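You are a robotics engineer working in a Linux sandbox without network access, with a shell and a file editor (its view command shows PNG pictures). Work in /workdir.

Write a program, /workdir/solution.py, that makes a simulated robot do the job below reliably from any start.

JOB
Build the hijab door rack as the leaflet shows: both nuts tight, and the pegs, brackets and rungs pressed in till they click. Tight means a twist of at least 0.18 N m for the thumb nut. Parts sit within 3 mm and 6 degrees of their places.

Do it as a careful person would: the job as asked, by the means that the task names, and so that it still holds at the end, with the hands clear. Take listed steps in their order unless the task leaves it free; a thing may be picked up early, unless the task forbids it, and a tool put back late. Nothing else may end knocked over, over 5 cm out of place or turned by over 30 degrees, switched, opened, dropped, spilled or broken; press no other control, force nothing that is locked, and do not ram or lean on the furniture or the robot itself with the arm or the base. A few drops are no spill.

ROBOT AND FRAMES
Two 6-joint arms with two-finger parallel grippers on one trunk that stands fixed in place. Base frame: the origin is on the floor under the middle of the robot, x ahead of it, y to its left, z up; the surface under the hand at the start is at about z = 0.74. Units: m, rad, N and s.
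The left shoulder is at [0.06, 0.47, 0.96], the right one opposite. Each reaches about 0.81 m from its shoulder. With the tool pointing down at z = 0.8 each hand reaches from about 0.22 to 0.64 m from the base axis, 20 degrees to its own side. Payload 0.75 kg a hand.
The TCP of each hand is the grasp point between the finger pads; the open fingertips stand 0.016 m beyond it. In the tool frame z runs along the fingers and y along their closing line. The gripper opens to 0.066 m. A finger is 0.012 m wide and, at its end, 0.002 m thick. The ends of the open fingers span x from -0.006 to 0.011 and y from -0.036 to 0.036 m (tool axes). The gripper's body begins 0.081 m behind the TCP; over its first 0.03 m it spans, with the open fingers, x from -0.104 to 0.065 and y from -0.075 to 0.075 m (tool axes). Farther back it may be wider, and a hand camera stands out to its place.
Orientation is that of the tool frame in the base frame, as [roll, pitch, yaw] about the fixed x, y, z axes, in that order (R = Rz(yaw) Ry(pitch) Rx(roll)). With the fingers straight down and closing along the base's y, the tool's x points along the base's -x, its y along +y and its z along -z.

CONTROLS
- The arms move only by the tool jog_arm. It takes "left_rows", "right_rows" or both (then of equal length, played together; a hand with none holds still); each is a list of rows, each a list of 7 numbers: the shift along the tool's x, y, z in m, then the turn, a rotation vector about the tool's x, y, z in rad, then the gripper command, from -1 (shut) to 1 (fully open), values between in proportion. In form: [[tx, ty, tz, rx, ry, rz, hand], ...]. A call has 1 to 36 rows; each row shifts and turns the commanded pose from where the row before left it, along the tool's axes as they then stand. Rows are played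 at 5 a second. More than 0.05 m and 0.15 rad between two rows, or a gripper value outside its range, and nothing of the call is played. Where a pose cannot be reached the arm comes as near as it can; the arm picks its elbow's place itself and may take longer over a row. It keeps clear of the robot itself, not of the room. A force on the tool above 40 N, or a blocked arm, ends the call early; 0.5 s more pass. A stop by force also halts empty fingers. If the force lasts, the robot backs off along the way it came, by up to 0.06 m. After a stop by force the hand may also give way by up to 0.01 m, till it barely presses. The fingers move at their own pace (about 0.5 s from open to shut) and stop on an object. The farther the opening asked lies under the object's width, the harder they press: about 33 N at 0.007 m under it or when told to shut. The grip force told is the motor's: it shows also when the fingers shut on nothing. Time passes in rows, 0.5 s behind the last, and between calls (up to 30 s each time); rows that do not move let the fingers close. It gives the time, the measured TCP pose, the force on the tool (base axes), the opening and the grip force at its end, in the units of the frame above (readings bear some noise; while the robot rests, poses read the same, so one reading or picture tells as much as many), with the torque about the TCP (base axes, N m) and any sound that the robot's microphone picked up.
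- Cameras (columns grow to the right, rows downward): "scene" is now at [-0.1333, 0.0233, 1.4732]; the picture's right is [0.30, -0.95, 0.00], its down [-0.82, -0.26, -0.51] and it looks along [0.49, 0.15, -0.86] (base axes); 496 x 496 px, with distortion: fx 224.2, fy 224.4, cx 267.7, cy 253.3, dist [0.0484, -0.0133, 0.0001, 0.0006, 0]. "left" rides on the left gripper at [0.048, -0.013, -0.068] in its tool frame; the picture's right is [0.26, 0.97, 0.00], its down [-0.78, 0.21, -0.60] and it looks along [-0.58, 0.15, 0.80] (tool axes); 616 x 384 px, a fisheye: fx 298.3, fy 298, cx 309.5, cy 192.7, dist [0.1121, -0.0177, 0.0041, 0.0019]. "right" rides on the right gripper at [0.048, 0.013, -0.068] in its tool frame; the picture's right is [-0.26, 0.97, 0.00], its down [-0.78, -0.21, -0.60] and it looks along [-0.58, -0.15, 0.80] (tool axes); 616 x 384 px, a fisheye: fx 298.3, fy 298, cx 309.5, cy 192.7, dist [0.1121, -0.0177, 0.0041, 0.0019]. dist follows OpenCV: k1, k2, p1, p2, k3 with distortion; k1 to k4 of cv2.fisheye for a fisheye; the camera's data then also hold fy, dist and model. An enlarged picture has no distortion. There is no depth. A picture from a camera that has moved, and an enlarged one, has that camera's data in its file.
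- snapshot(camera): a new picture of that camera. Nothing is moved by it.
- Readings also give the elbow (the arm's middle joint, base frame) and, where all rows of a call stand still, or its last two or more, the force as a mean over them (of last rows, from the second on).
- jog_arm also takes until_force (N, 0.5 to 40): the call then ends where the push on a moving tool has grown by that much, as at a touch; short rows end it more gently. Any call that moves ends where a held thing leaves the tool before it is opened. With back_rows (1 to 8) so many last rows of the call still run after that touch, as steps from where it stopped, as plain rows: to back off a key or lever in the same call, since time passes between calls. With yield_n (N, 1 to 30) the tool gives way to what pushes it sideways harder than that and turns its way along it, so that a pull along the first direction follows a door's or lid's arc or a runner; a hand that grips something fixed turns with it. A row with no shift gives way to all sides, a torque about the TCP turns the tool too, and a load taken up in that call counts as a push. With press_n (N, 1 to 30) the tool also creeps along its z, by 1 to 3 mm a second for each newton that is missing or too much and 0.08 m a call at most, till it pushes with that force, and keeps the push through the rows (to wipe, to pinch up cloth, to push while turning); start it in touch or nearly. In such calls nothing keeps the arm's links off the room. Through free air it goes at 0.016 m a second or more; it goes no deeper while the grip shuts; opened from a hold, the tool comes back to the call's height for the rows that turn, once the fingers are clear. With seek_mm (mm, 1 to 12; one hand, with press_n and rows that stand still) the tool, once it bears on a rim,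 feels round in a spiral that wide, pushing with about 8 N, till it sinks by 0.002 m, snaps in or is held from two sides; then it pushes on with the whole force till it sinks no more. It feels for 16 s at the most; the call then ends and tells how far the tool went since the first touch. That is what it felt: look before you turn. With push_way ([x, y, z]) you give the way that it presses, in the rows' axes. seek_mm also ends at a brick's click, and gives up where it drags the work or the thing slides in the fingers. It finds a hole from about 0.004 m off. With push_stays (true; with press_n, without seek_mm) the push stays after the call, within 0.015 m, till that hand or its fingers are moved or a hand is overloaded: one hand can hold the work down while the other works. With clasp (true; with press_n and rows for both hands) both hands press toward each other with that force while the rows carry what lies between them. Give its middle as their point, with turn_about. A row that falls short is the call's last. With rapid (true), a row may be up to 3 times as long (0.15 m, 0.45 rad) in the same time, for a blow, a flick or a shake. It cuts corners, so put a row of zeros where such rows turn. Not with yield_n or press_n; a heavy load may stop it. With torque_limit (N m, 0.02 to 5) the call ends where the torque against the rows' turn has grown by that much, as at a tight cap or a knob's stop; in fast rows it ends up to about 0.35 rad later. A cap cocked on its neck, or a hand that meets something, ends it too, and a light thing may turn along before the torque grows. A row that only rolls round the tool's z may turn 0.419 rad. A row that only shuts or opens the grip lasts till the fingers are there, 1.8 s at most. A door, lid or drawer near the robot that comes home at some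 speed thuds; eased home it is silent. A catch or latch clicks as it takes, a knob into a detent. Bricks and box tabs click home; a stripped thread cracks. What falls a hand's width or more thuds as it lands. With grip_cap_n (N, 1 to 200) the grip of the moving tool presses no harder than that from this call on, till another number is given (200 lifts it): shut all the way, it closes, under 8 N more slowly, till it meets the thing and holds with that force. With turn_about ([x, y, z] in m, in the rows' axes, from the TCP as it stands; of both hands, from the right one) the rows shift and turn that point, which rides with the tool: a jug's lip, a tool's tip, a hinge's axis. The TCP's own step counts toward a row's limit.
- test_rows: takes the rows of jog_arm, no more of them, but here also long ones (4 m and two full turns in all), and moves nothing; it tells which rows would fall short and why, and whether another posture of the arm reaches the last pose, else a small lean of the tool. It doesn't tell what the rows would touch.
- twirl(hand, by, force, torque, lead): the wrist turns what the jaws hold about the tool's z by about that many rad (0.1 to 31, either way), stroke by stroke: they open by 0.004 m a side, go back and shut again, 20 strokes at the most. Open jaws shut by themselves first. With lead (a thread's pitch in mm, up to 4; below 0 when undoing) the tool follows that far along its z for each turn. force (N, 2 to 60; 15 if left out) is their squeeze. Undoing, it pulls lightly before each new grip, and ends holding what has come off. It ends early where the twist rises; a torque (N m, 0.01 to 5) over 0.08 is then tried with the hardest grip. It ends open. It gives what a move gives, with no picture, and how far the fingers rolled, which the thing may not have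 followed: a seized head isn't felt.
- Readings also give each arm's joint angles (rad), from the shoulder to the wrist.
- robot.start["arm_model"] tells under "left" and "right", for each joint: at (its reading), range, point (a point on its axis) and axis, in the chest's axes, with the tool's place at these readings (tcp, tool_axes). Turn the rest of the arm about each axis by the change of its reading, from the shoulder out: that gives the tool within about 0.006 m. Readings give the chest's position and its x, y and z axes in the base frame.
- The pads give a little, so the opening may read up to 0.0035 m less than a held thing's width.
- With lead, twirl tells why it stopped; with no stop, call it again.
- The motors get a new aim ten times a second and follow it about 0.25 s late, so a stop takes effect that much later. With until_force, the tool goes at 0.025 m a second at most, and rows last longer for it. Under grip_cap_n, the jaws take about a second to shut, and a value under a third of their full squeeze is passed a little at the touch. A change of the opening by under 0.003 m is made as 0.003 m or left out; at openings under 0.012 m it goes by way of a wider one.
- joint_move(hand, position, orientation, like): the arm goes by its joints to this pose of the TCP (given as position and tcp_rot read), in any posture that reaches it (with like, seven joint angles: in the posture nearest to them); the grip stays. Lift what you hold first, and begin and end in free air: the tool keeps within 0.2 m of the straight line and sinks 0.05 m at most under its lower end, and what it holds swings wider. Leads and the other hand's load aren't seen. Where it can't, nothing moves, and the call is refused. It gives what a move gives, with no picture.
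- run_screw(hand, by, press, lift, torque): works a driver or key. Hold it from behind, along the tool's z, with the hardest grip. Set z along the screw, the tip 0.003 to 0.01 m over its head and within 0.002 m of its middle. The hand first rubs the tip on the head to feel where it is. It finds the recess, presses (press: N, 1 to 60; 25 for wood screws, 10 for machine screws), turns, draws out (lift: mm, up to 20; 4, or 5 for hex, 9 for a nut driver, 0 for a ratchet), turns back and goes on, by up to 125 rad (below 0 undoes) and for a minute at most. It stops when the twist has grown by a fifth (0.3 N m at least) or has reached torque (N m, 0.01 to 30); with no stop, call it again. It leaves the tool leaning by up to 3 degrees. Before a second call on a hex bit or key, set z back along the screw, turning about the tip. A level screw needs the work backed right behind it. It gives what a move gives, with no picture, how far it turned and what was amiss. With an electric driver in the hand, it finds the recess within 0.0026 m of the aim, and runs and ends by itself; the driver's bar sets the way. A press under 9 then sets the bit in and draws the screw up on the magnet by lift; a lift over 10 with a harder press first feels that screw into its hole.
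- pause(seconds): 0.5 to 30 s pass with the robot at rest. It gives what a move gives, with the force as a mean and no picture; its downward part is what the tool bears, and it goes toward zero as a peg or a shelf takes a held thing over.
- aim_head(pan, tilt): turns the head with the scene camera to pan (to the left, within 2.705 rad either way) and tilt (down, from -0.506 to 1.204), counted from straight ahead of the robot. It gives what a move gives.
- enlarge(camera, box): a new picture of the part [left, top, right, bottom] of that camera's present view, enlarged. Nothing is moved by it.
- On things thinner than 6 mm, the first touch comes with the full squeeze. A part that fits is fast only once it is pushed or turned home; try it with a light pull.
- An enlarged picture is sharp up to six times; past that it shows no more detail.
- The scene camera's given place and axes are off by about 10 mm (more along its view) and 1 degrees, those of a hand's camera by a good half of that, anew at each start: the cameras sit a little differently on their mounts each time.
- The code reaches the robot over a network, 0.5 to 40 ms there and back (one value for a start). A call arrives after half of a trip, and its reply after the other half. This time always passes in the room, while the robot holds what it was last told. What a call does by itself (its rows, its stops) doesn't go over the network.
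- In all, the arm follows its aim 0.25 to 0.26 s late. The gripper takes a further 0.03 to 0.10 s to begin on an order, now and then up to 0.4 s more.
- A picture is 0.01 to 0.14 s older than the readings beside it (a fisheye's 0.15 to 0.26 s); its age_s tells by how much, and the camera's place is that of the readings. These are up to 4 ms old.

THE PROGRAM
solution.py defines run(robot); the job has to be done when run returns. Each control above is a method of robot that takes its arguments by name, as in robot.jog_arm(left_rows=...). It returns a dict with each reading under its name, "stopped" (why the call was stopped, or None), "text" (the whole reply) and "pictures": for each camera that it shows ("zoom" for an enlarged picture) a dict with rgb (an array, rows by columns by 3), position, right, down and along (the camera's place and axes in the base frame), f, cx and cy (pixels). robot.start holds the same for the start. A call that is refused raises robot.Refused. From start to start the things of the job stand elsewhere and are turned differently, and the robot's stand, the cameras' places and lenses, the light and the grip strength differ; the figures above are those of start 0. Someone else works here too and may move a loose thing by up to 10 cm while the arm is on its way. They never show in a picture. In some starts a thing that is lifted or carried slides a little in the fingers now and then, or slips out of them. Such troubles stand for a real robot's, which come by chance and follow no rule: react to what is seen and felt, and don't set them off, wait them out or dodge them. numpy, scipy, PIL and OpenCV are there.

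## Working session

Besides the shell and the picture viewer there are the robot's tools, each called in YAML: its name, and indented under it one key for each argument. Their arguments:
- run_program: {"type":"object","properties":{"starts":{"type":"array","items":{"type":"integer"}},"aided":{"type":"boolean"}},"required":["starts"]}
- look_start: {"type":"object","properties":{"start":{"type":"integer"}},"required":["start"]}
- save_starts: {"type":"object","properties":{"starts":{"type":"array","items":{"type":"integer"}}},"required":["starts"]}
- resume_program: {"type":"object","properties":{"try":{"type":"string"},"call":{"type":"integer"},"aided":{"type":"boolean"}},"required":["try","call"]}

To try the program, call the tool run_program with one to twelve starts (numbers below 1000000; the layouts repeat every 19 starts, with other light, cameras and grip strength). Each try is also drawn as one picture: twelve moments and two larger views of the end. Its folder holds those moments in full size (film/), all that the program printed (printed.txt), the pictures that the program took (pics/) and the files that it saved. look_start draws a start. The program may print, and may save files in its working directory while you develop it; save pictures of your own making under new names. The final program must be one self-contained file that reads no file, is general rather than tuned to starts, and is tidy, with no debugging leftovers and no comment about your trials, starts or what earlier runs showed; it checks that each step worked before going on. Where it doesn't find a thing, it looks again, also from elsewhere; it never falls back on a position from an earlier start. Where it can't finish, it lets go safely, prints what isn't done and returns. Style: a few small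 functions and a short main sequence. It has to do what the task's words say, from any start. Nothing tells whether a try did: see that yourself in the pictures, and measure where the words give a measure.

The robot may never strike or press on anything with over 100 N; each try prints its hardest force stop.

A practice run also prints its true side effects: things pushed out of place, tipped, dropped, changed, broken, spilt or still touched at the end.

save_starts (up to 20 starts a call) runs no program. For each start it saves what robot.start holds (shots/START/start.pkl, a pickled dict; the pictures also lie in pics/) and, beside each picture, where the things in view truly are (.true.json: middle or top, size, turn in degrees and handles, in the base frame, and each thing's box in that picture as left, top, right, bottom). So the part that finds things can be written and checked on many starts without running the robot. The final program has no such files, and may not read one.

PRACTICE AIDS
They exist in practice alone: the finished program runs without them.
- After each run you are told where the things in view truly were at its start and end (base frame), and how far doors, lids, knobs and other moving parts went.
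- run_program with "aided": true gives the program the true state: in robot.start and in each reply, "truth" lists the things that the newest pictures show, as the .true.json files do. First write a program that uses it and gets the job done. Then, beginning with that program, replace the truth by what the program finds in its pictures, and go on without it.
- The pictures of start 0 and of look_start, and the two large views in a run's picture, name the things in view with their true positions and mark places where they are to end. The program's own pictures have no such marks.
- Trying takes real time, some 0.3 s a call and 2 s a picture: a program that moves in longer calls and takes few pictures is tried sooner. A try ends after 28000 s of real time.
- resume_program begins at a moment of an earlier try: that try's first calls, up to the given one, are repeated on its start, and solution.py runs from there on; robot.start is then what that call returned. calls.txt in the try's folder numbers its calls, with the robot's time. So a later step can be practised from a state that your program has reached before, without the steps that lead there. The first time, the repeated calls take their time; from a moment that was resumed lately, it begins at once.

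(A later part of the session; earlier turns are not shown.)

```bash
cd /workdir; cat src/c_arm.py src/e_plan.py
```

```text
# ---------------------------------------------------------------- an arm

OPEN = 0.066
TIP = np.array([3.4, 0, 15.8]) * MM
JOINTS = [0, 1, 3, 4, 5, 6]
SAG = np.array([[0, 0.25, -0.57, 0, 0, 0], [0, 2.7, 0, 1.8, 1.8, 0]]) * DEG
MARGIN = np.array([0.08, 0.005, 0.08, 0.08, 0.08, 0.08])
STIFFNESS = np.array([100, 280, 280, 25, 110, 10])
PLAY = np.array([[0.24, 0.2, 0.5, 0.17, 0.19, 0.38], [0, -1.05, 0, 0, 0, 0]]) * DEG


def difference(A, B):
    """The shift and the turn from pose A to pose B, in the base's axes."""
    return np.r_[B[:3, 3] - A[:3, 3], cv2.Rodrigues(B[:3, :3] @ A[:3, :3].T)[0].ravel()]


class Trouble(Exception):
    """A step went wrong, and may be tried again."""


class Arm:
    """One arm. Poses are true ones: the readings' errors are learnt from pictures and taken out."""

    def __init__(self, robot, hand):
        self.robot, self.hand = robot, hand
        model, chest = robot.start['arm_model'][hand], np.array(robot.start['chest position'])
        self.rest, self.limits = np.array(model['at'])[JOINTS], np.array(model['range'])[JOINTS].T
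        self.points, self.axes = np.array(model['point'])[JOINTS] + chest, unit(np.array(model['axis'])[JOINTS])
        self.screws = np.zeros((6, 4, 4))
        self.screws[:, :3, :3] = np.cross(np.eye(3), self.axes[:, None])
        self.screws[:, :3, 3] = np.cross(self.points, self.axes)
        self.tip = pose(model['tcp'] + chest, Rotation.from_matrix(np.array(model['tool_axes']).T).as_matrix())
        self.errors, self.base, self.offsets, self.sights = np.zeros(12), np.eye(4), np.zeros(6), []
        self.opening, self.way, self.snaps = OPEN, np.zeros(6), 0
        self.read(robot.start)
        self.mount = inv(self.tool) @ View(robot.start['pictures'][hand]).told

    def chain(self, q):
        """The tool's pose as it reads at these joint angles, and its Jacobian."""
        T, points, axes = np.eye(4), [], []
        for screw, point, axis, angle in zip(self.screws, self.points, self.axes, q - self.rest):
            points.append(T[:3, :3] @ point + T[:3, 3])
            axes.append(T[:3, :3] @ axis)
            T = T + T @ screw @ (np.sin(angle) * np.eye(4) + (1 - np.cos(angle)) * screw)
        T = T @ self.tip
        return T, np.r_[np.cross(axes, T[:3, 3] - points).T, np.transpose(axes)]

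    def unchain(self, goal, q):
        """Joint angles near q at which the tool reads as goal, or None."""
        for _ in range(40):
            T, J = self.chain(q)
            miss = difference(T, goal)
            if np.abs(miss).max() < 1e-6:
                return q
            step = np.linalg.solve(J.T @ J + 1e-5 * np.eye(6), J.T @ miss)
            q = q + step * min(1, 0.5 / np.abs(step).max())
            q[2] = max(q[2], 0.1)

    def solve(self, T, near=None):
        """The joint readings that bring the tool to the true pose T, or None."""
        q = self.unchain(inv(self.base) @ T, self.rest if near is None else near + self.offsets)
        if q is not None:
            q = wrap(q - self.offsets)
            if ((q > self.limits[0] + MARGIN) & (q < self.limits[1] - MARGIN)).all():
                return q

    def strain(self, poses):
        """How awkward each of these tool poses is: far out, close in, leaning or turned away."""
        wrists = poses[:, :3, 3] - 0.2 * poses[:, :3, 2] - apply(self.base, self.points[1])
        out, far = np.linalg.norm(wrists[:, :2], axis=1), np.linalg.norm(wrists, axis=1)
        lean = np.arccos(np.clip(-poses[:, 2, 2], -1, 1))
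        turned = wrap(np.arctan2(-poses[:, 1, 0], -poses[:, 0, 0]) - np.arctan2(wrists[:, 1], wrists[:, 0]))
        return (np.where(far > 0.596, np.inf, (np.maximum(far - 0.555, 0) / 0.02) ** 2) + (np.maximum(0.28 - out, 0) / 0.06) ** 2
                + (lean / 0.4) ** 2 + (poses[:, 2, 1] / 0.25) ** 2 + (turned / 1.5) ** 2)

    def reaches(self, T):
        postures = [self.solve(up(T, height)) for height in (-0.005, 0.05)]
        return all(q is not None and q[4] > 0.3 for q in postures)

    def read(self, reply):
        self.reply = {key.replace(self.hand + '_', ''): value for key, value in reply.items()}
        told = pose(self.reply['position'], Rotation.from_euler('xyz', self.reply['tcp_rot']).as_matrix())
        rough = np.array(self.reply['joint angles'])[JOINTS]
        fine = self.unchain(told, rough)
        self.q = fine if fine is not None and np.abs(fine - rough).max() < 0.02 else rough
        self.gap = self.reply['finger_gap']

    def place(self, q):
        return self.base @ self.chain(q + self.offsets)[0]

    @property
    def tool(self):
        return self.place(self.q)

    @property
    def goal(self):
        return self.place(self.plan)

    def call(self, control, **options):
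        self.read(getattr(self.robot, control)(**options))
        self.snaps += 'snap' in self.reply['text'].partition('heard')[2]

    def jog(self, steps, **options):
        rows = [[*map(float, step), 2 * self.opening / OPEN - 1] for step in steps]
        self.call('jog_arm', **{self.hand + '_rows': rows}, **options)

    def aim(self, q):
        """The joint angles to ask for, so that the joints come to rest at q for all their sag and friction."""
        self.way = np.clip(0.8 * self.way + (q + self.bias - self.asked) / (0.3 * DEG), -1, 1)
        self.plan, self.asked, lever = q, q + self.bias, self.chain(q)[1][2]
        return self.asked + SAG[0] + SAG[1] * lever + (PLAY[0] + PLAY[1] * lever) * self.way

    def posture(self, T, near=None):
        q = self.solve(T, near)
        if q is None:
            raise Trouble(f'the {self.hand} arm cannot reach there')
        return q

    def travel(self, T):
        """Go through free air to T, by the joints."""
        self.asked, self.bias = self.q, np.zeros(6)
        self.lead = self.aim(self.posture(T))
        goal = self.chain(self.lead)[0]
        self.call('joint_move', hand=self.hand, position=goal[:3, 3].tolist(),
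                  orientation=Rotation.from_matrix(goal[:3, :3]).as_euler('xyz').tolist(),
                  like=np.insert(self.lead, 2, 0).tolist())
        self.go_on()

    def go_on(self):
        if self.reply['stopped']:
            raise Trouble(self.reply['stopped'])

    def follow(self, leads, **options):
        poses = [self.chain(self.lead)[0]]
        for q in leads:
            count = int(np.linalg.norm(difference(poses[-1], self.chain(q)[0]) / np.repeat([0.045, 0.135], 3))) + 1
            poses += [self.chain(between)[0] for between in np.linspace(self.lead, q, count + 1)[1:]]
            self.lead = q
        steps = [twist(inv(a) @ b) for a, b in zip(poses, poses[1:])]
        for k in range(0, len(steps), 36):
            self.jog(steps[k:k + 36], **options)
            self.go_on()

    def route(self, first, T, pace):
        """The postures on the straight way from the posture first to T, turning as the joints allow."""
        last, start = self.posture(T), self.place(first)[:3, 3]
        count = int(max(np.linalg.norm(T[:3, 3] - start) / pace, np.linalg.norm(last - first) / 0.09)) + 1
        for part in np.arange(1, count + 1) / count:
            q = first + (last - first) * part
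            yield self.posture(pose(start + (T[:3, 3] - start) * part, self.place(q)[:3, :3]), q)

    def line(self, *goals, pace=0.025):
        """Go straight from goal to goal."""
        routes, leads = [[self.plan]], []
        for T in goals:
            routes.append(list(self.route(routes[-1][-1], T, pace)))
        for T, route in zip(goals, routes[1:]):
            if np.linalg.norm((T - self.goal)[:3, 3]) > 0.05:
                self.bias = np.zeros(6)
            leads += [self.aim(q) for q in route]
        self.follow(leads)

    def rise(self, height):
        """Go straight up from wherever a touch has left the tool, and take up the reckoning again."""
        count = int(height / 0.015) + 1
        self.jog([[*self.tool[2, :3] * height / count, 0, 0, 0]] * count)
        self.travel(self.tool)

    def bear(self, forces, point):
        """Push with about these forces in turn at this point of the tool, as far down as it now is."""
        T, J = self.chain(self.q + self.offsets)
        lever = T[:3, :3] @ point
        rest = self.aim(self.posture(up(self.goal, -self.miss(point)[2]), self.plan))
        self.follow([rest + J.T @ np.r_[force, np.cross(lever, force)] / STIFFNESS for force in forces])

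    def press(self, travel):
        """Bear down on what the shut fingertips touch, harder and harder, till it snaps in."""
        floor, before = apply(self.tool, TIP)[2] - travel, self.snaps
        for force in range(8, 45, 5):
            self.bear([(0, 0, -force)] * 2, TIP)
            note('  press', force, self.reply['contact_force'], self.miss(TIP) / MM, apply(self.tool, TIP)[2] / MM)  # DEV
            astray = np.linalg.norm(self.miss(TIP)[:2]) > 4 * MM or apply(self.tool, TIP)[2] < floor
            if self.snaps > before or astray or np.linalg.norm(self.reply['contact_force']) > 34:
                break
        self.bear([(0, 0, 0)], TIP)

    def miss(self, point):
        return apply(self.goal, point) - apply(self.tool, point)

    def steer(self, point, drop=0.0):
        """Take out most of how far this point of the tool is off sideways, while going down by drop."""
        T, J = self.chain(self.q + self.offsets)
        ease = np.array([0.1, drop > 0, drop > 0, 2, 2, 0])
        sway = (J[:3] + np.cross(J[3:].T, T[:3, :3] @ point).T) * ease
        fix = self.miss(point) * [0.7, 0.7, 0]
        fix /= max(1, np.linalg.norm(fix) / (2 * MM))
        self.bias = self.bias + ease * (sway.T @ np.linalg.solve(sway @ sway.T + 0.004 * np.eye(3), fix))
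        self.line(up(self.goal, -drop))

    def land(self, T, point, tolerance, beyond=0.0):
        """Come down to T in small steps, with this point of the tool true sideways.

        The joints stick and jump when they turn round, so a poor approach is begun again from above.
        """
        for tries in range(4):
            self.bias = np.zeros(6)
            self.line(up(T, 0.026), up(T, 0.014))
            for _ in range(9):
                gap, aside = apply(self.tool, point)[2] - apply(T, point)[2], np.linalg.norm(self.miss(point)[:2])
                if gap < 4 * MM:
                    break
                self.steer(point, 3 * MM)
            note('  land', gap / MM, self.miss(point) / MM)  # DEV
            if aside < tolerance * (1 + tries / 5):
                break
        self.line(up(self.goal, -gap - beyond))

    def centre(self, T, point):
        """Go to T near by and stay there, with this point of the tool true sideways."""
        self.line(T)
        self.relax()
        for _ in range(5):
            if np.linalg.norm(self.miss(point)[:2]) > MM:
                self.steer(point)

    def relax(self):
        """Take off the extra that the last move needed against friction, lest the joints creep on."""
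        self.way = np.zeros(6)
        self.follow([self.aim(self.plan)])

    def wind(self, angle, **options):
        """Roll the hand about its own axis; above zero tightens."""
        count = int(abs(angle) / 0.41) + 1
        self.plan, self.asked, self.lead = (q - np.eye(6)[5] * angle for q in (self.plan, self.asked, self.lead))
        self.jog([np.eye(6)[5] * angle / count] * count + [np.zeros(6)] * 2, **options)
        self.go_on()

    def grip(self, opening):
        self.opening = opening
        self.jog([np.zeros(6)] * 2)
        self.go_on()

    def look(self):
        self.call('pause', seconds=0.5)
        view = View(self.robot.snapshot(camera=self.hand)['pictures'][self.hand], self.tool @ self.mount)
        view.blinds = [(solid.at(self.tool), MM) for solid in finger_shape(self.gap).solids]
        return view

    def find_mount(self, picture):
        """Where the camera truly sits on the hand, from the fingers' edges in its picture."""
        T, match = locate(View(picture, self.mount), finger_shape(self.gap), np.eye(4), np.eye(4), [4] * 3 + [0.7] * 3)
        self.mount = inv(T) @ self.mount
        return match

    def mounted(self, errors):
        return pose(self.points[0] + errors[:3], errors[3:6]) @ pose(-self.points[0])

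    def learn(self, camera):
        """Refit the joints' offsets, knowing where the camera now truly is."""
        self.sights.append((self.q, camera @ inv(self.mount)))
        scatter_ = np.repeat([MM, 0.3 * DEG], 3)
        spread = np.r_[0.015, 0.015, 0.003, [0.008] * 3, [0.06] * 6]

        def misses(x):
            base = self.mounted(x)
            return np.r_[np.ravel([difference(base @ self.chain(q + x[6:])[0], T) / scatter_
                                   for q, T in self.sights]), x / spread]
        x = least_squares(misses, self.errors, loss='soft_l1').x
        self.errors, self.base, self.offsets = x, self.mounted(x), x[6:]
        note('learn', x[:3] / MM, x[3:] / DEG, 'res', misses(x)[:-12].reshape(-1, 6).std(0))  # DEV


# ---------------------------------------------------------------- choosing a grasp

Choice = namedtuple('Choice', 'strain arm grip opening poses')


def is_clear(T, opening, dots):
    """Whether the gripper at T keeps off the table and off these points."""
    near = apply(inv(T), dots)
    return all(apply(T, solid.corners)[:, 2].min() > TABLE + low and solid.depth(near).min() > margin
               for solids, low, margin in ((BODY.solids, 10 * MM, 6 * MM), (finger_shape(opening).solids, -1.5 * MM, MM))
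               for solid in solids)


def choose(arm, grips, stops, dots, least=40):
    """The easiest of the grips that serves at each stop (a stack of poses to pick one from), or None."""
    options, best = [], None
    for grip, opening in grips:
        strains = [arm.strain(poses @ grip) for poses in stops]
        options.append((sum(strain.min() for strain in strains), grip, opening, strains))
    for bound, grip, opening, strains in sorted(options, key=lambda option: option[0]):
        if bound >= least:
            break
        total, chosen = 0, []
        for poses, strain in zip(stops, strains):
            usable = (i for i in np.argsort(strain) if total + strain[i] < least
                      and is_clear(poses[i] @ grip, opening, dots) and arm.reaches(poses[i] @ grip))
            i = next(usable, None)
            if i is None:
                break
            total, chosen = total + strain[i], chosen + [poses[i]]
        else:
            best, least = Choice(total, arm, grip, opening, chosen), total
    return best


def must(choice, name):
    if not choice:
        raise Trouble(f'the hand cannot get at the {name}')
    return choice
```

```bash
cd /workdir; cat src/b_parts.py src/d_find.py
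```

```text
# ---------------------------------------------------------------- the kit and the gripper (sizes in mm)

TABLE = 0.74
BAR = 14
STUDS = [(-150, 118), (150, 118)]
HOLES = [(x, 105) for x in range(-100, 101, 50)]
ROWS = (35, -30, -95)
TABS = [(x, y) for x in (-150, 150) for y in ROWS]
SOCKETS = [shift(k * 54 * MM, 0, 14 * MM) for k in range(-2, 3)]
SLACK = 14 * MM


def frame_shape():
    def bar(x, y, a, b, top, seam):
        body = block(x, y, [(a, b, 0.5), (a, b, top)])
        return Shape(body.edges[~seam(body.edges[:, :2].mean(1) / MM)], body.solids)
    return union([block(0, 110, [(164, 25, 0.5), (164, 25, BAR)]),
                  bar(0, -127.4, 137, 7.5, 13.8, lambda middle: abs(middle[:, 0]) > 100)]
                 + [bar(x, -25, 13, 110, 13.6, lambda middle: middle[:, 1] > 60) for x in (-150, 150)]
                 + [lathe([(5, 0), (5, BAR)], x, y, hole=True) for x, y in HOLES]
                 + [lathe([(3, BAR), (3, 28.5), (2.1, 30)], x, y) for x, y in STUDS]
                 + [lathe([(2.5, BAR), (2.5, 17.4), (1.6, 19)], x, y - 17) for x, y in STUDS]
                 + [block(x, y, [(3.8, 6.8, BAR), (3.8, 6.8, 20), (2.3, 5.3, 22)]) for x, y in TABS])


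def plate_shape():
    outline = np.r_[arc(9, -30, 3, -90, 0, 5), arc(3, 24, 9, 0, 90, 7),
                    arc(-3, 24, 9, 90, 180, 7), arc(-9, -30, 3, 180, 270, 5)]
    holes = [lathe([(r, 0), (r, 4)], 0, y, hole=True) for y, r in ((-26, 2.9), (-9, 3.5), (20, 7.2))]
    return union([loft([ring(outline, 0), ring(outline, 4)])] + holes)


def bracket_shape():
    outline = np.r_[[(-13, 0), (13, 0), (13, 42), (9, 42), (6.2, 37.8)], arc(0, 32.3, 6.2, 0, -180, 9),
                    [(-6.2, 37.8), (-9, 42), (-13, 42)]]
    body = loft([ring(outline, -8), ring(outline, 8)]).at(pose(turn=[[0, 0, 1], [1, 0, 0], [0, 1, 0]]))
    blocks = [block(0, y, [(8, b, 0), (8, b, z)]) for y, b, z in ((0, 13, 26.1), (-9.6, 3.4, 37.8), (9.6, 3.4, 37.8))]
    return Shape(body.edges, union(blocks).solids)


def rung_shape():
    end = [(6, 158), (9, 163.5), (9, 168.4), (6, 172)]
    return lathe([(r, -z) for r, z in end[::-1]] + end).at(pitch(np.pi / 2))


@lru_cache(64)
def finger_shape(gap):
    """Both fingers, in the tool's axes."""
    edges, solids = [], []
    for side in (-1, 1):
        def point(x, z, out=0.0):
            return np.array([x - 0.6 - 0.0035 * z, side * (gap / 2 / MM + out + (16 - z) * 0.1024 + x * 0.016), z]) * MM
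        lines = [((9, 15.8), (-0.9, 15.8)), ((9, 15.8), (18.56, -35)), ((-0.9, 15.8), (-20.77, -40)),
                 ((2.65, -1.93), (9.89, -40)), ((2.65, -1.93), (-10.98, -40)), ((9, 15.8, 1.52), (17.6, -29.92, 17.91))]
        edges += [[point(*a), point(*b), (1, 0, 0), (-1, 0, 0)] for a, b in lines]
        tip = [point(x, 15.7, out) for x in (9, -0.87) for out in (0, 1.4)]
        knee = [point(x, -32, out) for x in (18.1, -17.9) for out in (0, 19)]
        root = [point(x, z, out) for x, z in ((29, -42), (31, -80), (-26, -55), (-26, -80)) for out in (0, 30)]
        solids += [Solid(tip + knee), Solid(knee + root)]
    return Shape(np.array(edges, float), solids)


def nut_shape():
    return union([lathe([(8, 0), (8, 3)]), lathe([(14.25, 3), (14.25, 12)], n=12), lathe([(3.15, 0), (3.15, 12)], hole=True)])


def peg_shape():
    return lathe([(9, 0), (9, 2.5), (5.4, 8.3), (5.4, 32), (10.5, 36.8), (10.5, 45.8), (7, 50)]) + lathe([(4, -11), (4.7, -10), (4.7, 0)])


DOWN = pose(turn=np.diag([-1.0, 1.0, -1.0]))
BODY = union([block(0, 0, [(38, 75, -200), (38, 75, -81)]), block(-19.5, 0, [(84.5, 28, -200), (84.5, 28, -81)]),
              block(52, 0, [(14, 27, -85), (14, 27, -60)])])


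def holds(points, yaws, leans, depth, across=3.4):
    """Tool poses that take a part at these points of it, so deep between the fingers (mm, degrees)."""
    return [shift(*np.multiply(point, MM)) @ spin(yaw * DEG) @ pitch(-lean * DEG) @ DOWN @ shift(-across * MM, 0, -depth * MM)
            for point in points for yaw in yaws for lean in leans]


def turned(poses, step):
    return np.array([spin(angle * DEG) @ T for T in poses for angle in range(0, 360, step)])


def lying(turn, height):
    return shift(z=TABLE + height * MM) @ turn


class Kind:
    """A kind of part.

    tint: its colour against the table's.  rests: how it lies as laid out, and how it may after a fall.
    turns: what leaves it alike.  grips, thumbs: tool poses that hold it, and that press it in.
    lead: the point that enters first.  touch, loose: its height over its seat at the first touch, and once let go.
    """

    def __init__(self, name, shape, tint, rests, turns, grips=(), thumbs=(), lead=(0, 0, 0), touch=0, loose=0):
        self.name, self.shape, self.tint, self.rests, self.turns = name, shape, tint, rests, np.array(turns)
        self.lead, self.touch, self.loose = np.multiply(lead, MM), touch * MM, loose * MM
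        self.dots, self.hull = shape.dots(), Solid(np.concatenate([solid.corners for solid in shape.solids]))
        self.core = self.hull.middle + 0.55 * (self.dots[::len(self.dots) // 16] - self.hull.middle)
        self.grips = [(grip, self.width(grip) + SLACK) for grip in grips]
        self.thumbs = [(thumb, 0.0) for thumb in thumbs]

    def width(self, grip):
        inside = apply(inv(grip), self.dots)
        return np.ptp(inside[np.abs(inside[:, 0]) < 20 * MM, 1])

    def middle(self, T):
        return apply(T, self.hull.middle)


FRAME = frame_shape()
FRAME_DOTS = FRAME.dots()
UPRIGHT, HALF, ROUND = np.eye(4), turned([np.eye(4)], 180), turned([np.eye(4)], 30)
PLATE = Kind('plate', plate_shape(), (-0.17, -0.25), [lying(UPRIGHT, 13), lying(UPRIGHT, 0)],
             [UPRIGHT, shift(z=4 * MM) @ pitch(np.pi)], holds([(0, -7, 2)], (90, -90), (0, 10, 20, 30), 12.5),
             lead=(0, -9, 0), touch=16, loose=1.5)
NUT = Kind('nut', nut_shape(), (0.1, 0.83),
           [lying(UPRIGHT, 0), lying(roll(np.pi / 2) @ spin(15 * DEG), 13.8), lying(roll(np.pi), 12)],
           ROUND, holds([(0, 0, 5)], (15,), (0,), 16, 0), touch=12, loose=5.6)
PEG = Kind('peg', peg_shape(), (0.03, 0.1), [lying(UPRIGHT, 14), lying(roll(87.7 * DEG), 9)],
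           ROUND, holds([(0, 0, 41)], (0,), (0, 10, 20, 30, 40, 50, 55, 60, -50, -55, -60), 11),
           holds([(0, 0, 50)], (0,), (0, 10, 20), 15.8), lead=(0, 0, -11), touch=11, loose=6)
BRACKET = Kind('bracket', bracket_shape(), (-0.12, -0.17),
               [lying(UPRIGHT, 0), lying(pitch(np.pi / 2), 8), lying(roll(np.pi / 2), 13)], HALF,
               holds([(0, 0, 28)], (0,), range(-55, 56, 5), 11) + holds([(0, 0, 20)], (90,), range(-55, 56, 5), 11)
               + holds([(0, 0, 36)], (0,), (40, 45, 50), 12) + holds([(0, -10, 36)], (70, 90, 110), (35, 40, 45, 48, 51), 12),
               holds([(0, 0, 26.5)], (0,), range(0, 31, 5), 15.8), touch=8, loose=2)
RUNG = Kind('rung', rung_shape(), (0.31, 0.13), [lying(UPRIGHT, 19), lying(UPRIGHT, 9)], HALF,
            holds([(x, 0, 0) for x in (0, -30, -60, -85)], (0,), range(0, 46, 5), 12),
            holds([(0, 0, 6)], (90,), (0, 10), 15.8), touch=12)
STRIP = Kind('strip of pegs', union([block(0, 0, [(130, 18, 0.5), (130, 18, 14)])] + [PEG.shape.at(T) for T in SOCKETS]),
             PEG.tint, [lying(UPRIGHT, 0)], HALF)
STEPS = [(kind, shift(*np.multiply(place, MM))) for kind, places in (
    (PLATE, [(x, y + 9, BAR) for x, y in STUDS]), (NUT, [(x, y, BAR + 4) for x, y in STUDS]),
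    (PEG, [(x, y, BAR) for x, y in HOLES[::-1]]), (BRACKET, [(x, y, BAR) for x, y in TABS]),
    (RUNG, [(0, y, BAR + 32.3) for y in ROWS])) for place in places]


# ---------------------------------------------------------------- finding things with the head's camera

TILES = [(0.21, 0.23), (0.52, 0.18), (-0.11, 0.2)]
NEAR, FAR = 0.22, 0.76
FLAT = np.array([0.005, 0.005, 1e-4, 1e-3, 1e-3, 0.15])


def grid(xs, ys, z=0.0):
    return np.stack(np.meshgrid(xs, ys, [z], indexing='ij'), -1).reshape(-1, 3)


def moved(T, offsets):
    poses = np.tile(T, (len(offsets), 1, 1))
    poses[:, :3, 3] += offsets
    return poses


def level(T):
    return shift(*T[:2, 3], TABLE) @ spin(heading(T))


def zoom(robot, scene, y, half):
    uv = scene.pixels(grid((NEAR, FAR), (y - half, y + half), TABLE))
    middle, size = (uv.max(0) + uv.min(0)) / 2, np.ptp(uv, axis=0).max() / 2
    return View(robot.enlarge(camera='scene', box=np.r_[middle - size, middle + size].tolist())['pictures']['zoom'])


def find_frame(views, spread):
    """The frame's pose; spread tells how far the pictures' own pose may be off in height and tilt."""
    spots = grid(np.arange(0.3, 0.62, 0.012), np.arange(0.05, 0.38, 0.012), TABLE)
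    spots = spots[np.argsort(np.linalg.norm(spots - spots.mean(0), axis=1))]
    guesses = np.array([moved(spin(angle * DEG), spots) for angle in range(0, 360, 4)])
    scores = np.concatenate([views[0].rate(FRAME, poses, 9) for poses in guesses])
    guesses = guesses.reshape(-1, 4, 4)[np.argsort(-scores)[:16]]
    spread = [0.03, 0.03, *spread, 0.1]
    T = max((fit(views[:1], FRAME, T, spread, (12, 6, 3, 1.5)) for T in guesses), key=lambda found: found[1])[0]
    T, match, _ = fit(views, FRAME, T, spread, (3, 1.5, 0.8))
    note('frame found', match, mm(T))  # DEV
    if match < 0.55:
        raise Trouble('the frame is not to be seen')
    return T


def add_tints(views):
    """Give each picture the hue of its pixels, counted from that of the table top."""
    for view in views:
        view.tints = -np.diff(np.log(view.image + 4), axis=2)
    uv = views[0].pixels(grid(np.arange(0.3, 0.65, 0.005), np.arange(0.05, 0.4, 0.005), TABLE))
    u, v = uv[views[0].inside(uv)].astype(int).T
    wood = np.median(views[0].tints[v, u], 0)
    for view in views:
        view.tints = view.tints - wood


def like(view, tint):
    width = 0.07 + 0.25 * np.linalg.norm(tint)
    return np.exp(-0.5 * (np.linalg.norm(view.tints - tint, axis=2) / width) ** 4)[None]


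def wooden(view):
    return np.linalg.norm(view.tints - (0.03, 0.08), axis=2) < 0.16


def guess_parts(view, kind, rests, y, half):
    """The poses in one picture at which both colour and edges suggest such a part, with their scores."""
    colour, found = like(view, kind.tint), []
    steps = np.arange(-0.04, 0.04, 3.3 * MM if kind.hull.radius < 0.1 else 5 * MM)
    offsets = grid(steps, steps)
    offsets = offsets[np.argsort(np.linalg.norm(offsets, axis=1))]
    for cell in grid(np.arange(NEAR + 0.04, FAR, 0.08), np.arange(y - half + 0.04, y + half, 0.08)):
        for rest in rests:
            poses = moved(shift(*(cell - kind.middle(rest))[:2]) @ rest, offsets)
            shares = view.lookup(colour, poses, kind.core)
            if shares.max() > 0.5:
                poses, shares = poses[shares > 0.5], shares[shares > 0.5]
                scores = view.rate(kind.shape, poses, 3, 48) * np.sqrt(shares)
                found += [(scores[i], poses[i], view) for i in np.argsort(-scores)[:5]]
    return found


def judge(view, kind, T):
    """Fit a guess, and score it by its edges, its colour and the wood round it."""
    foot = shift(*kind.middle(T))
    S, match, _ = fit([view], kind.shape.at(inv(foot) @ T), foot, FLAT, (3, 1.5, 0.8), 2.0)
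    T = S @ inv(foot) @ T
    mask = np.zeros(view.rgb.shape[:2], np.uint8)
    cv2.fillConvexPoly(mask, cv2.convexHull(view.pixels(apply(T, kind.dots)).round().astype(np.int32)), 1)
    round_it = cv2.dilate(mask, np.ones((13, 13))) > cv2.dilate(mask, np.ones((5, 5)))
    wood = (wooden(view) & round_it).sum() / (round_it.sum() + 1)
    colour = view.lookup(like(view, kind.tint), T[None], kind.core)[0]
    return np.sqrt(match * view.rate(kind.shape, T[None], 1)[0] * colour * wood), T


def find_parts(views, kind, rests, count, taken):
    """Up to count parts of this kind that lie in one of these ways, and not where there are solids already."""
    step, alike = int(np.clip(4 * MM / kind.hull.radius / DEG, 3, 15)), (kind.turns[:, 2, 2] > 0).sum()
    rests = [spin(angle * DEG) @ rest for rest in rests
             for angle in range(0, 360 // alike if abs(rest[2, 2]) > 0.99 else 360, step)]
    guesses = [guess for view, tile in zip(views, TILES) for guess in guess_parts(view, kind, rests, *tile)]
    tried, fits, parts = np.zeros((0, 3)), [], []
    for _, T, view in sorted(guesses, key=lambda guess: -guess[0]):
        crowd = (np.linalg.norm(tried - kind.middle(T), axis=1) < 12 * MM).sum()
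        if len(fits) < 20 * count + 50 and crowd < 4 and is_free(kind, T, taken):
            tried = np.r_[tried, [kind.middle(T)]]
            fits.append(judge(view, kind, T))
    for score, T in sorted(fits, key=lambda found: -found[0]):
        if score > 0.25 and is_free(kind, T, taken + [kind.hull.at(S) for S in parts]):
            parts.append(T)
            if len(parts) < count + 2:  # DEV
                note('  part', kind.name, score, kind.middle(T) / MM, T[2, 2], heading(T) / DEG)  # DEV
    return parts[:count]


def is_free(kind, T, solids):
    core = apply(T, kind.core)
    return all(solid.depth(core).min() > 0 for solid in solids)


def find_edge(view):
    """How far ahead the table's top begins."""
    light = view.image.sum(2)
    top = (wooden(view) & (light > 0.72 * np.median(light[wooden(view)]))).astype(float)[None]
    xs = np.arange(0.18, 0.34, 0.002)
    shares = view.lookup(top, moved(np.eye(4), grid(xs, [0])), grid([0], np.arange(0.08, 0.36, 0.01), TABLE))
    return xs[np.argmax(shares > 0.6)]


def find_clutter(views, known):
    """Points in the bulky things that are neither table nor known, taken to be as tall as they may be."""
    points = []
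    for view, (y, half) in zip(views, TILES):
        strange = (np.linalg.norm(view.tints, axis=2) > 0.13).astype(np.uint8)
        bulky = cv2.morphologyEx(cv2.medianBlur(strange, 9), cv2.MORPH_OPEN, cv2.getStructuringElement(cv2.MORPH_ELLIPSE, (33, 33)))
        column = grid(np.arange(NEAR + 0.08, FAR, 0.008), np.arange(y - half - 0.1, y + half, 0.008), TABLE)
        column = column[cKDTree(known[:, :2]).query(column[:, :2])[0] > 0.035]
        for _ in range(7):
            column = column[view.lookup(bulky[None], moved(np.eye(4), column), np.zeros((1, 3))) > 0]
            points.append(column)
            column = column + (0, 0, 0.01)
    return np.concatenate(points)
```

```bash
cd /workdir; cat src/a_core.py; cat dev/harness.py build.py dev/resume.py dev/mkstate.py
```

```text
from collections import namedtuple
from functools import lru_cache

import cv2
import numpy as np
from scipy.optimize import least_squares
from scipy.spatial import ConvexHull, cKDTree
from scipy.spatial.transform import Rotation

MM, DEG = 0.001, np.pi / 180


# ---------------------------------------------------------------- poses

def pose(position=(0, 0, 0), turn=(0, 0, 0)):
    """A 4 x 4 pose from a position and a rotation vector or matrix."""
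    T = np.eye(4)
    T[:3, :3] = turn if np.ndim(turn) == 2 else cv2.Rodrigues(np.array(turn, float))[0]
    T[:3, 3] = position
    return T


def shift(x=0.0, y=0.0, z=0.0):
    return pose((x, y, z))


def spin(angle):
    return pose(turn=(0, 0, angle))


def pitch(angle):
    return pose(turn=(0, angle, 0))


def roll(angle):
    return pose(turn=(angle, 0, 0))


def up(T, height):
    return shift(z=height) @ T


def inv(T):
    return pose(-T[:3, :3].T @ T[:3, 3], T[:3, :3].T)


def apply(T, points):
    return np.asarray(points) @ T[:3, :3].T + T[:3, 3]


def rotvec(R):
    return Rotation.from_matrix(R).as_rotvec()


def twist(T):
    return np.r_[T[:3, 3], rotvec(T[:3, :3])]


def nudge(T, step):
    return T @ pose(step[:3], step[3:])


def heading(T):
    return np.arctan2(T[1, 0], T[0, 0])


def unit(v):
    return v / (np.linalg.norm(v, axis=-1, keepdims=True) + 1e-12)


def wrap(angle, period=2 * np.pi):
    return (angle + period / 2) % period - period / 2


# ---------------------------------------------------------------- shapes

class Shape:
    """Edges (two ends and the normals of the two faces) and the convex solids that hide things."""

    def __init__(self, edges, solids):
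        self.edges, self.solids = edges, solids

    def __add__(self, other):
        return Shape(np.concatenate([self.edges, other.edges]), self.solids + other.solids)

    def at(self, T):
        edges = self.edges @ T[:3, :3].T
        edges[:, :2] += T[:3, 3]
        return Shape(edges, [solid.at(T) for solid in self.solids])

    def dots(self, spacing=5 * MM):
        """Points spread along all edges."""
        lines = [np.linspace(a, b, int(np.linalg.norm(b - a) / spacing) + 2) for a, b in self.edges[:, :2]]
        return np.unique(np.concatenate(lines).round(3), axis=0)

    def outline(self, eye):
        """Which edges show from the eye: silhouettes, and creases that face it."""
        a, b, n1, n2 = self.edges.transpose(1, 0, 2)
        sight = eye - (a + b) / 2
        front1, front2 = (sight * n1).sum(1) > 0, (sight * n2).sum(1) > 0
        return (front1 != front2) | (front1 & ((n1 * n2).sum(1) < 0.85))


class Solid:
    def __init__(self, corners, planes=None):
        self.corners = np.asarray(corners, float)
        if planes is None:
            planes = ConvexHull(self.corners).equations
            planes = planes[np.unique(planes.round(5), axis=0, return_index=True)[1]]
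        self.planes = planes
        self.middle = self.corners.mean(0)
        self.radius = np.linalg.norm(self.corners - self.middle, axis=1).max()

    def at(self, T):
        return Solid(apply(T, self.corners), self.planes @ inv(T))

    def depth(self, points):
        """How far the points lie outside (roughly; below zero inside)."""
        return (points @ self.planes[:, :3].T + self.planes[:, 3]).max(1)

    def hides(self, eye, points, margin):
        rays = points - eye
        along = np.clip(rays @ (self.middle - eye) / (rays * rays).sum(1), 0, 1)
        near = np.linalg.norm(eye + along[:, None] * rays - self.middle, axis=1) < self.radius + 2 * abs(margin)
        if near.any():
            slope = rays[near] @ self.planes[:, :3].T + 1e-12
            t = (margin - self.planes[:, :3] @ eye - self.planes[:, 3]) / slope
            near[near] = np.where(slope < 0, t, 0).max(1).clip(0) < np.where(slope > 0, t, 1).min(1).clip(None, 1)
        return near


def loft(rings, hole=False):
    """The body through stacked rings of points (counter-clockwise), or such a hole."""
    a = np.array(rings, float)
    b = np.roll(a, -1, 1)
    sides = unit(np.cross(b[1:] - a[:-1], a[1:] - b[:-1])) * (-1 if hole else 1)
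    cap = np.broadcast_to(unit(np.cross(a[0], b[0]).sum(0)), (1, *a[0].shape))
    faces = np.concatenate([-cap, sides, cap])
    around = np.stack([a, b, faces[:-1], faces[1:]], 2)
    upright = np.stack([a[:-1], a[1:], np.roll(sides, 1, 1), sides], 2)
    if hole:
        return Shape(around[-1], [])
    edges = np.concatenate([around, upright]).reshape(-1, 4, 3)
    return Shape(edges, [Solid(np.concatenate(a[k:k + 2])) for k in range(len(a) - 1)])


def ring(outline, z):
    return np.c_[outline, np.full(len(outline), z)] * MM


def arc(x, y, radius, start=0, end=360, n=24):
    angles = np.linspace(start, end, n, endpoint=end - start < 360) * DEG
    return np.c_[x + radius * np.cos(angles), y + radius * np.sin(angles)]


def lathe(profile, x=0, y=0, n=24, hole=False):
    return loft([ring(arc(x, y, r, n=n), z) for r, z in profile], hole)


def block(x, y, levels):
    """A body of stacked rectangles, each given as half length, half width and height (mm)."""
    return loft([ring([(x - a, y - b), (x + a, y - b), (x + a, y + b), (x - a, y + b)], z) for a, b, z in levels])


def union(shapes):
    return sum(shapes[1:], shapes[0])


# ---------------------------------------------------------------- pictures

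class View:
    """A picture with its lens and the camera's pose."""

    def __init__(self, picture, camera=None):
        self.rgb = np.asarray(picture['rgb'])
        self.image = cv2.GaussianBlur(self.rgb.astype(np.float32), (0, 0), 0.6)
        self.focal = np.array([picture['f'], picture.get('fy', picture['f'])])
        self.middle = np.array([picture['cx'], picture['cy']])
        self.dist = np.array(picture.get('dist', np.zeros(4)))
        self.fisheye = picture.get('model') == 'fisheye'
        axes = Rotation.from_matrix(np.array([picture[k] for k in ('right', 'down', 'along')]).T)
        self.told = pose(picture['position'], axes.as_matrix())
        self.camera = self.told if camera is None else camera
        self.blinds, self.fields = [], {}
        self.picture = picture  # DEV

    def pixels(self, points):
        p = (points - self.camera[:3, 3]) @ self.camera[:3, :3]
        r = np.hypot(p[..., 0], p[..., 1]) + 1e-12
        t = np.arctan2(r, p[..., 2]) if self.fisheye else r / np.maximum(p[..., 2], 1e-6)
        k = self.dist if self.fisheye else (*self.dist[:2], 0, 0)
        t2 = np.minimum(t * t, 3)
        bent = t * (1 + t2 * (k[0] + t2 * (k[1] + t2 * (k[2] + t2 * k[3]))))
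        return self.middle + self.focal * p[..., :2] * (bent / r)[..., None]

    def inside(self, uv, border=4):
        return ((uv > border) & (uv < np.array(self.rgb.shape[1::-1]) - 1 - border)).all(-1)

    def samples(self, shape, T, spacing=3.0):
        """Points and directions (in the shape's axes) along those of its edges that show."""
        eye = apply(inv(T), self.camera[:3, 3])
        index = np.flatnonzero(shape.outline(eye))
        a, b = shape.edges[index, 0], shape.edges[index, 1]
        nearest = a + (b - a) * np.clip(((eye - a) * (b - a)).sum(1) / ((b - a) ** 2).sum(1), 0.25, 0.75)[:, None]
        sight = nearest - eye
        length = np.linalg.norm(np.cross(b - a, sight), axis=1) / (sight ** 2).sum(1) * self.focal[0]
        ends = np.cumsum(np.minimum(length, 600))
        marks = np.arange(spacing / 2, ends[-1], spacing)
        i = np.searchsorted(ends, marks)
        part = ((ends[i] - marks) / np.minimum(length[i], 600))[:, None]
        points = b[i] + (a[i] - b[i]) * part
        keep = self.inside(self.pixels(apply(T, points)))
        for solid in shape.solids:
            keep[keep] = ~solid.hides(eye, points[keep], -0.1 * MM)
        for solid, margin in self.blinds:
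            keep[keep] = ~solid.hides(self.camera[:3, 3], apply(T, points[keep]), margin)
        return points[keep], unit(b - a)[i][keep]

    def normals(self, points, directions):
        uv = self.pixels(points)
        along = unit(self.pixels(points + directions * 1e-5) - uv)
        return uv, along[:, ::-1] * [1, -1]

    def steps(self, uv, normals, reach):
        """Offsets and strengths of the steps in colour across each edge point."""
        offsets = np.arange(-reach - 1, reach + 1.01, 0.5)
        line = (uv[:, None] + offsets[:, None] * normals[:, None]).astype(np.float32)
        side = (normals[:, None, ::-1] * [1, -1]).astype(np.float32)
        profile = sum(cv2.remap(self.image, line + k * side, None, cv2.INTER_LINEAR,
                                borderMode=cv2.BORDER_REPLICATE) for k in (-1, 0, 1)) / 3
        slope = np.linalg.norm(profile[:, 2:] - profile[:, :-2], axis=2)
        left, mid, right = slope[:, :-2], slope[:, 1:-1], slope[:, 2:]
        peak = (mid >= left) & (mid > right)
        fine = 0.25 * (left - right) / np.minimum(left - 2 * mid + right, -1e-9)
        faint = 0.05 * (profile[:, 2:-2].mean(2) + 25)
        return offsets[2:-2] + np.where(peak, fine, 0), np.where(peak, mid ** 2 / (mid ** 2 + faint ** 2), 0)

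    def field(self, slack):
        """For 12 directions, how strong an edge across that direction is within slack pixels."""
        if slack not in self.fields:
            gx, gy = (cv2.Sobel(np.log(self.image + 25), -1, *d, scale=1 / 8) for d in ((1, 0), (0, 1)))
            xx, xy, yy = (cv2.GaussianBlur((a * b).sum(2), (0, 0), 1.0) for a, b in ((gx, gx), (gx, gy), (gy, gy)))
            power = np.hypot(xx - yy, 2 * xy)
            way, strength = np.arctan2(2 * xy, xx - yy), power / (power + 0.04 ** 2)
            disc = cv2.getStructuringElement(cv2.MORPH_ELLIPSE, (2 * slack - 1,) * 2)
            maps = [strength * np.exp(4 * (np.cos(way - k * np.pi / 6) - 1)).astype(np.float32) for k in range(12)]
            self.fields[slack] = np.array([cv2.GaussianBlur(cv2.dilate(m, disc), (0, 0), slack / 2) for m in maps])
        return self.fields[slack]

    def lookup(self, maps, poses, points, layer=0, beyond=0.0):
        """The mean of a map over the points, for each of these poses of them."""
        uv = self.pixels(points @ poses[:, :3, :3].transpose(0, 2, 1) + poses[:, None, :3, 3])
        seen = self.inside(uv, 1)
        u, v = (np.round(uv) * seen[..., None]).astype(int).transpose(2, 0, 1)
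        return np.where(seen, maps[layer, v, u], beyond).mean(1)

    def rate(self, shape, poses, slack, count=120):
        """How well the shape's edges lie on the picture's at each of these poses, all near the first."""
        points, directions = self.samples(shape, poses[0], 2.0)
        if len(points) < 8:
            return np.zeros(len(poses))
        pick = np.linspace(0, len(points) - 1, min(count, len(points))).astype(int)
        _, normals = self.normals(apply(poses[0], points[pick]), directions[pick] @ poses[0, :3, :3].T)
        way = np.round(np.arctan2(normals[:, 1], normals[:, 0]) * 12 / np.pi).astype(int) % 12
        return self.lookup(self.field(slack), poses, points[pick], way, 0.2)


def scatter(spread, count):
    """Small moves, spread at random as widely as given; the first is no move."""
    steps = np.random.default_rng(0).normal(size=(count, 6)) * spread
    steps[0] = 0
    moves = np.tile(np.eye(4), (count, 1, 1))
    moves[:, :3, :3], moves[:, :3, 3] = Rotation.from_rotvec(steps[:, 3:]).as_matrix(), steps[:, :3]
    return moves


def fit(views, shape, T, spread, reaches=(6, 3, 1.5, 0.8), spacing=3.0):
    """Slide the shape's edges onto those of the pictures, from T and within about spread of it.

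    Gives the pose, the share of the edges that found a match, and their number.
    """
    start, prior = T, np.diag(1 / np.square(spread))
    for reach in reaches:
        rows = []
        for view in views:
            points, directions = view.samples(shape, T, spacing)
            if len(points):
                uv, normals = view.normals(apply(T, points), directions @ T[:3, :3].T)
                moved = [view.pixels(apply(nudge(T, e), points)) - uv for e in np.eye(6) * 1e-6]
                jacobian = np.stack([(m * normals).sum(1) for m in moved], 1) / 1e-6
                rows.append((jacobian, *view.steps(uv, normals, np.ceil(2 * reach + 1))))
        if not rows:
            return start, 0.0, 0
        J, offsets, strengths = (np.concatenate(part) for part in zip(*rows))
        step, drift = np.zeros(6), twist(inv(start) @ T)
        for _ in range(6):
            miss = offsets - (J @ step)[:, None]
            pull = strengths * np.exp(-0.5 * (miss / reach) ** 2)
            weight = pull.sum(1) / (pull.sum(1) + 0.25) / (2 * reach) ** 2
            residual = (pull * miss).sum(1) / (pull.sum(1) + 1e-9)
            step += np.linalg.solve(J.T * weight @ J + prior, J.T @ (weight * residual) - prior @ (drift + step))
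        T = nudge(T, step)
    match = (strengths * np.exp(-0.5 * (offsets - (J @ step)[:, None]) ** 2)).max(1)
    return T, float(match.mean()), len(match)


def locate(view, shape, T, pivot, spread, count=3000, tries=5):
    """The shape's pose and match, from many guesses round T; spread (mm, degrees) counts in the axes of pivot."""
    shape, spread = shape.at(inv(pivot) @ T), np.multiply(spread, np.repeat([MM, DEG], 3))
    guesses = pivot @ scatter(spread, count)
    guesses = guesses[np.argsort(-view.rate(shape, guesses, 7))[:tries]]
    fits = [fit([view], shape, guess, spread, (7, 3.5, 1.5, 0.8)) for guess in [pivot, *guesses]]
    S, match, seen = max(fits, key=lambda found: found[1] * min(found[2], 40))
    note('  locate', match, seen, mm(inv(pivot) @ S))  # DEV
    return S @ inv(pivot) @ T, match * min(seen / 40, 1)


import pickle as _pickle, traceback as _tb, base64 as _b64, zlib as _zlib
np.set_printoptions(linewidth=200, suppress=True, precision=2)
_NOTES = []


def note(*what):
    _NOTES.append(f'[{Logged.calls}] ' + ' '.join(f'{w:.2f}' if isinstance(w, float) else str(w) for w in what))


def show(name, view, items, scale=1.25, box=None):
    im = (255 * (np.ascontiguousarray(view.rgb) / 255.) ** 0.7).astype(np.uint8)
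    im = cv2.resize(im, None, fx=scale, fy=scale, interpolation=cv2.INTER_CUBIC)
    for k, (shape, T) in enumerate(items):
        p, _ = view.samples(shape, T, 6.0 / scale)
        for u, v in (view.pixels(apply(T, p)) + 0.5) * scale - 0.5:
            cv2.circle(im, (int(round(u * 16)), int(round(v * 16))), 10, [(0, 255, 0), (255, 0, 255), (0, 255, 255)][k % 3], -1, cv2.LINE_AA, 4)
    cv2.imwrite(f'v{Logged.calls:04d}_{name}.jpg', im[..., ::-1], [cv2.IMWRITE_JPEG_QUALITY, 85])


def mm(T):
    return twist(T) / ([MM] * 3 + [DEG] * 3)


def keep(name, thing):
    _pickle.dump(thing, open(f'k{Logged.calls:04d}_{name}.pkl', 'wb'))


def save(bench, number):
    d = {k: v for k, v in bench.__dict__.items() if k not in ('robot', 'left', 'right', 'arm', 'load')}
    for k in ('fitted', 'loose'):
        d[k] = [(kind.name, T) for kind, T in d[k]]
    for k in ('left', 'right'):
        d[k] = {a: b for a, b in getattr(bench, k).__dict__.items() if a != 'robot'}
    keep(f'state{number + 1}', dict(d, arm=bench.arm and bench.arm.hand, calls=Logged.calls, number=number + 1))
    open('notes.txt', 'w').write('\n'.join(_NOTES) + '\n')


def revive(robot, d):
    bench = Bench.__new__(Bench)
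    bench.__dict__.update(d, robot=robot, load=None)
    kinds = {kind.name: kind for kind, _ in STEPS}
    for k in ('fitted', 'loose'):
        setattr(bench, k, [Part(kinds[name], T) for name, T in d[k]])
    for k in ('left', 'right'):
        arm = Arm.__new__(Arm)
        arm.__dict__.update(d[k], robot=robot)
        setattr(bench, k, arm)
    bench.arm = d['arm'] and getattr(bench, d['arm'])
    Logged.calls = d['calls']
    return bench


class Logged:
    calls = 0

    def __init__(self, robot):
        self.robot, self.start, self.Refused, self.log = robot, robot.start, robot.Refused, []
        self.truth = robot.start.get('truth')

    def __getattr__(self, name):
        if name.startswith('_'):

        def call(**args):
            try:
                reply = getattr(self.robot, name)(**args)
            except self.Refused as e:
                note('REFUSED', name, e)
                raise
            Logged.calls += 1
            self.truth = reply.get('truth') or self.truth
            self.log.append((Logged.calls, name, args, {k: v for k, v in reply.items() if k != 'pictures'}))
            known = ('time_s', 'left_', 'right_', 'chest', 'head pan', 'left joints', 'right joints')
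            extra = [l for l in reply['text'].split('\n') if l.strip() and not l.startswith(known)]
            if name not in ('snapshot', 'enlarge') and (extra or reply['stopped']):
                note('  >>', name, reply['stopped'], extra)
            return reply
        return call

    def __getstate__(self):
        return {}

    def __setstate__(self, s):
        pass


_run = run


def run(robot):
    robot = Logged(robot)
    try:
        _run(robot)
    except BaseException:
        note(_tb.format_exc())
        print(_tb.format_exc()[-90:])
    finally:
        open('notes.txt', 'w').write('\n'.join(_NOTES) + '\n')
        _pickle.dump(robot.log, open('log.pkl', 'wb'))
"""python3 build.py [final | exp.py ...]"""
import sys,glob,re
a=sys.argv[1:]
s=''.join(open(f).read() for f in sorted(glob.glob('/workdir/src/*.py')))
if a==['final']:
    s=''.join(l for l in s.splitlines(True) if not l.rstrip().endswith('# DEV'))
else:
    s+=''.join('\n\n'+open(f).read() for f in a)+open('/workdir/dev/harness.py').read()
compile(s,'solution.py','exec')
open('/workdir/solution.py','w').write(s)
def run(robot):
    bench = revive(robot, _pickle.loads(_zlib.decompress(_b64.b64decode(STATE))))
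    build(bench, bench.number)
import sys,zlib,base64
open('/workdir/dev/state.py','w').write('STATE = %r\n'%base64.b64encode(zlib.compress(open(sys.argv[1],'rb').read())))
```

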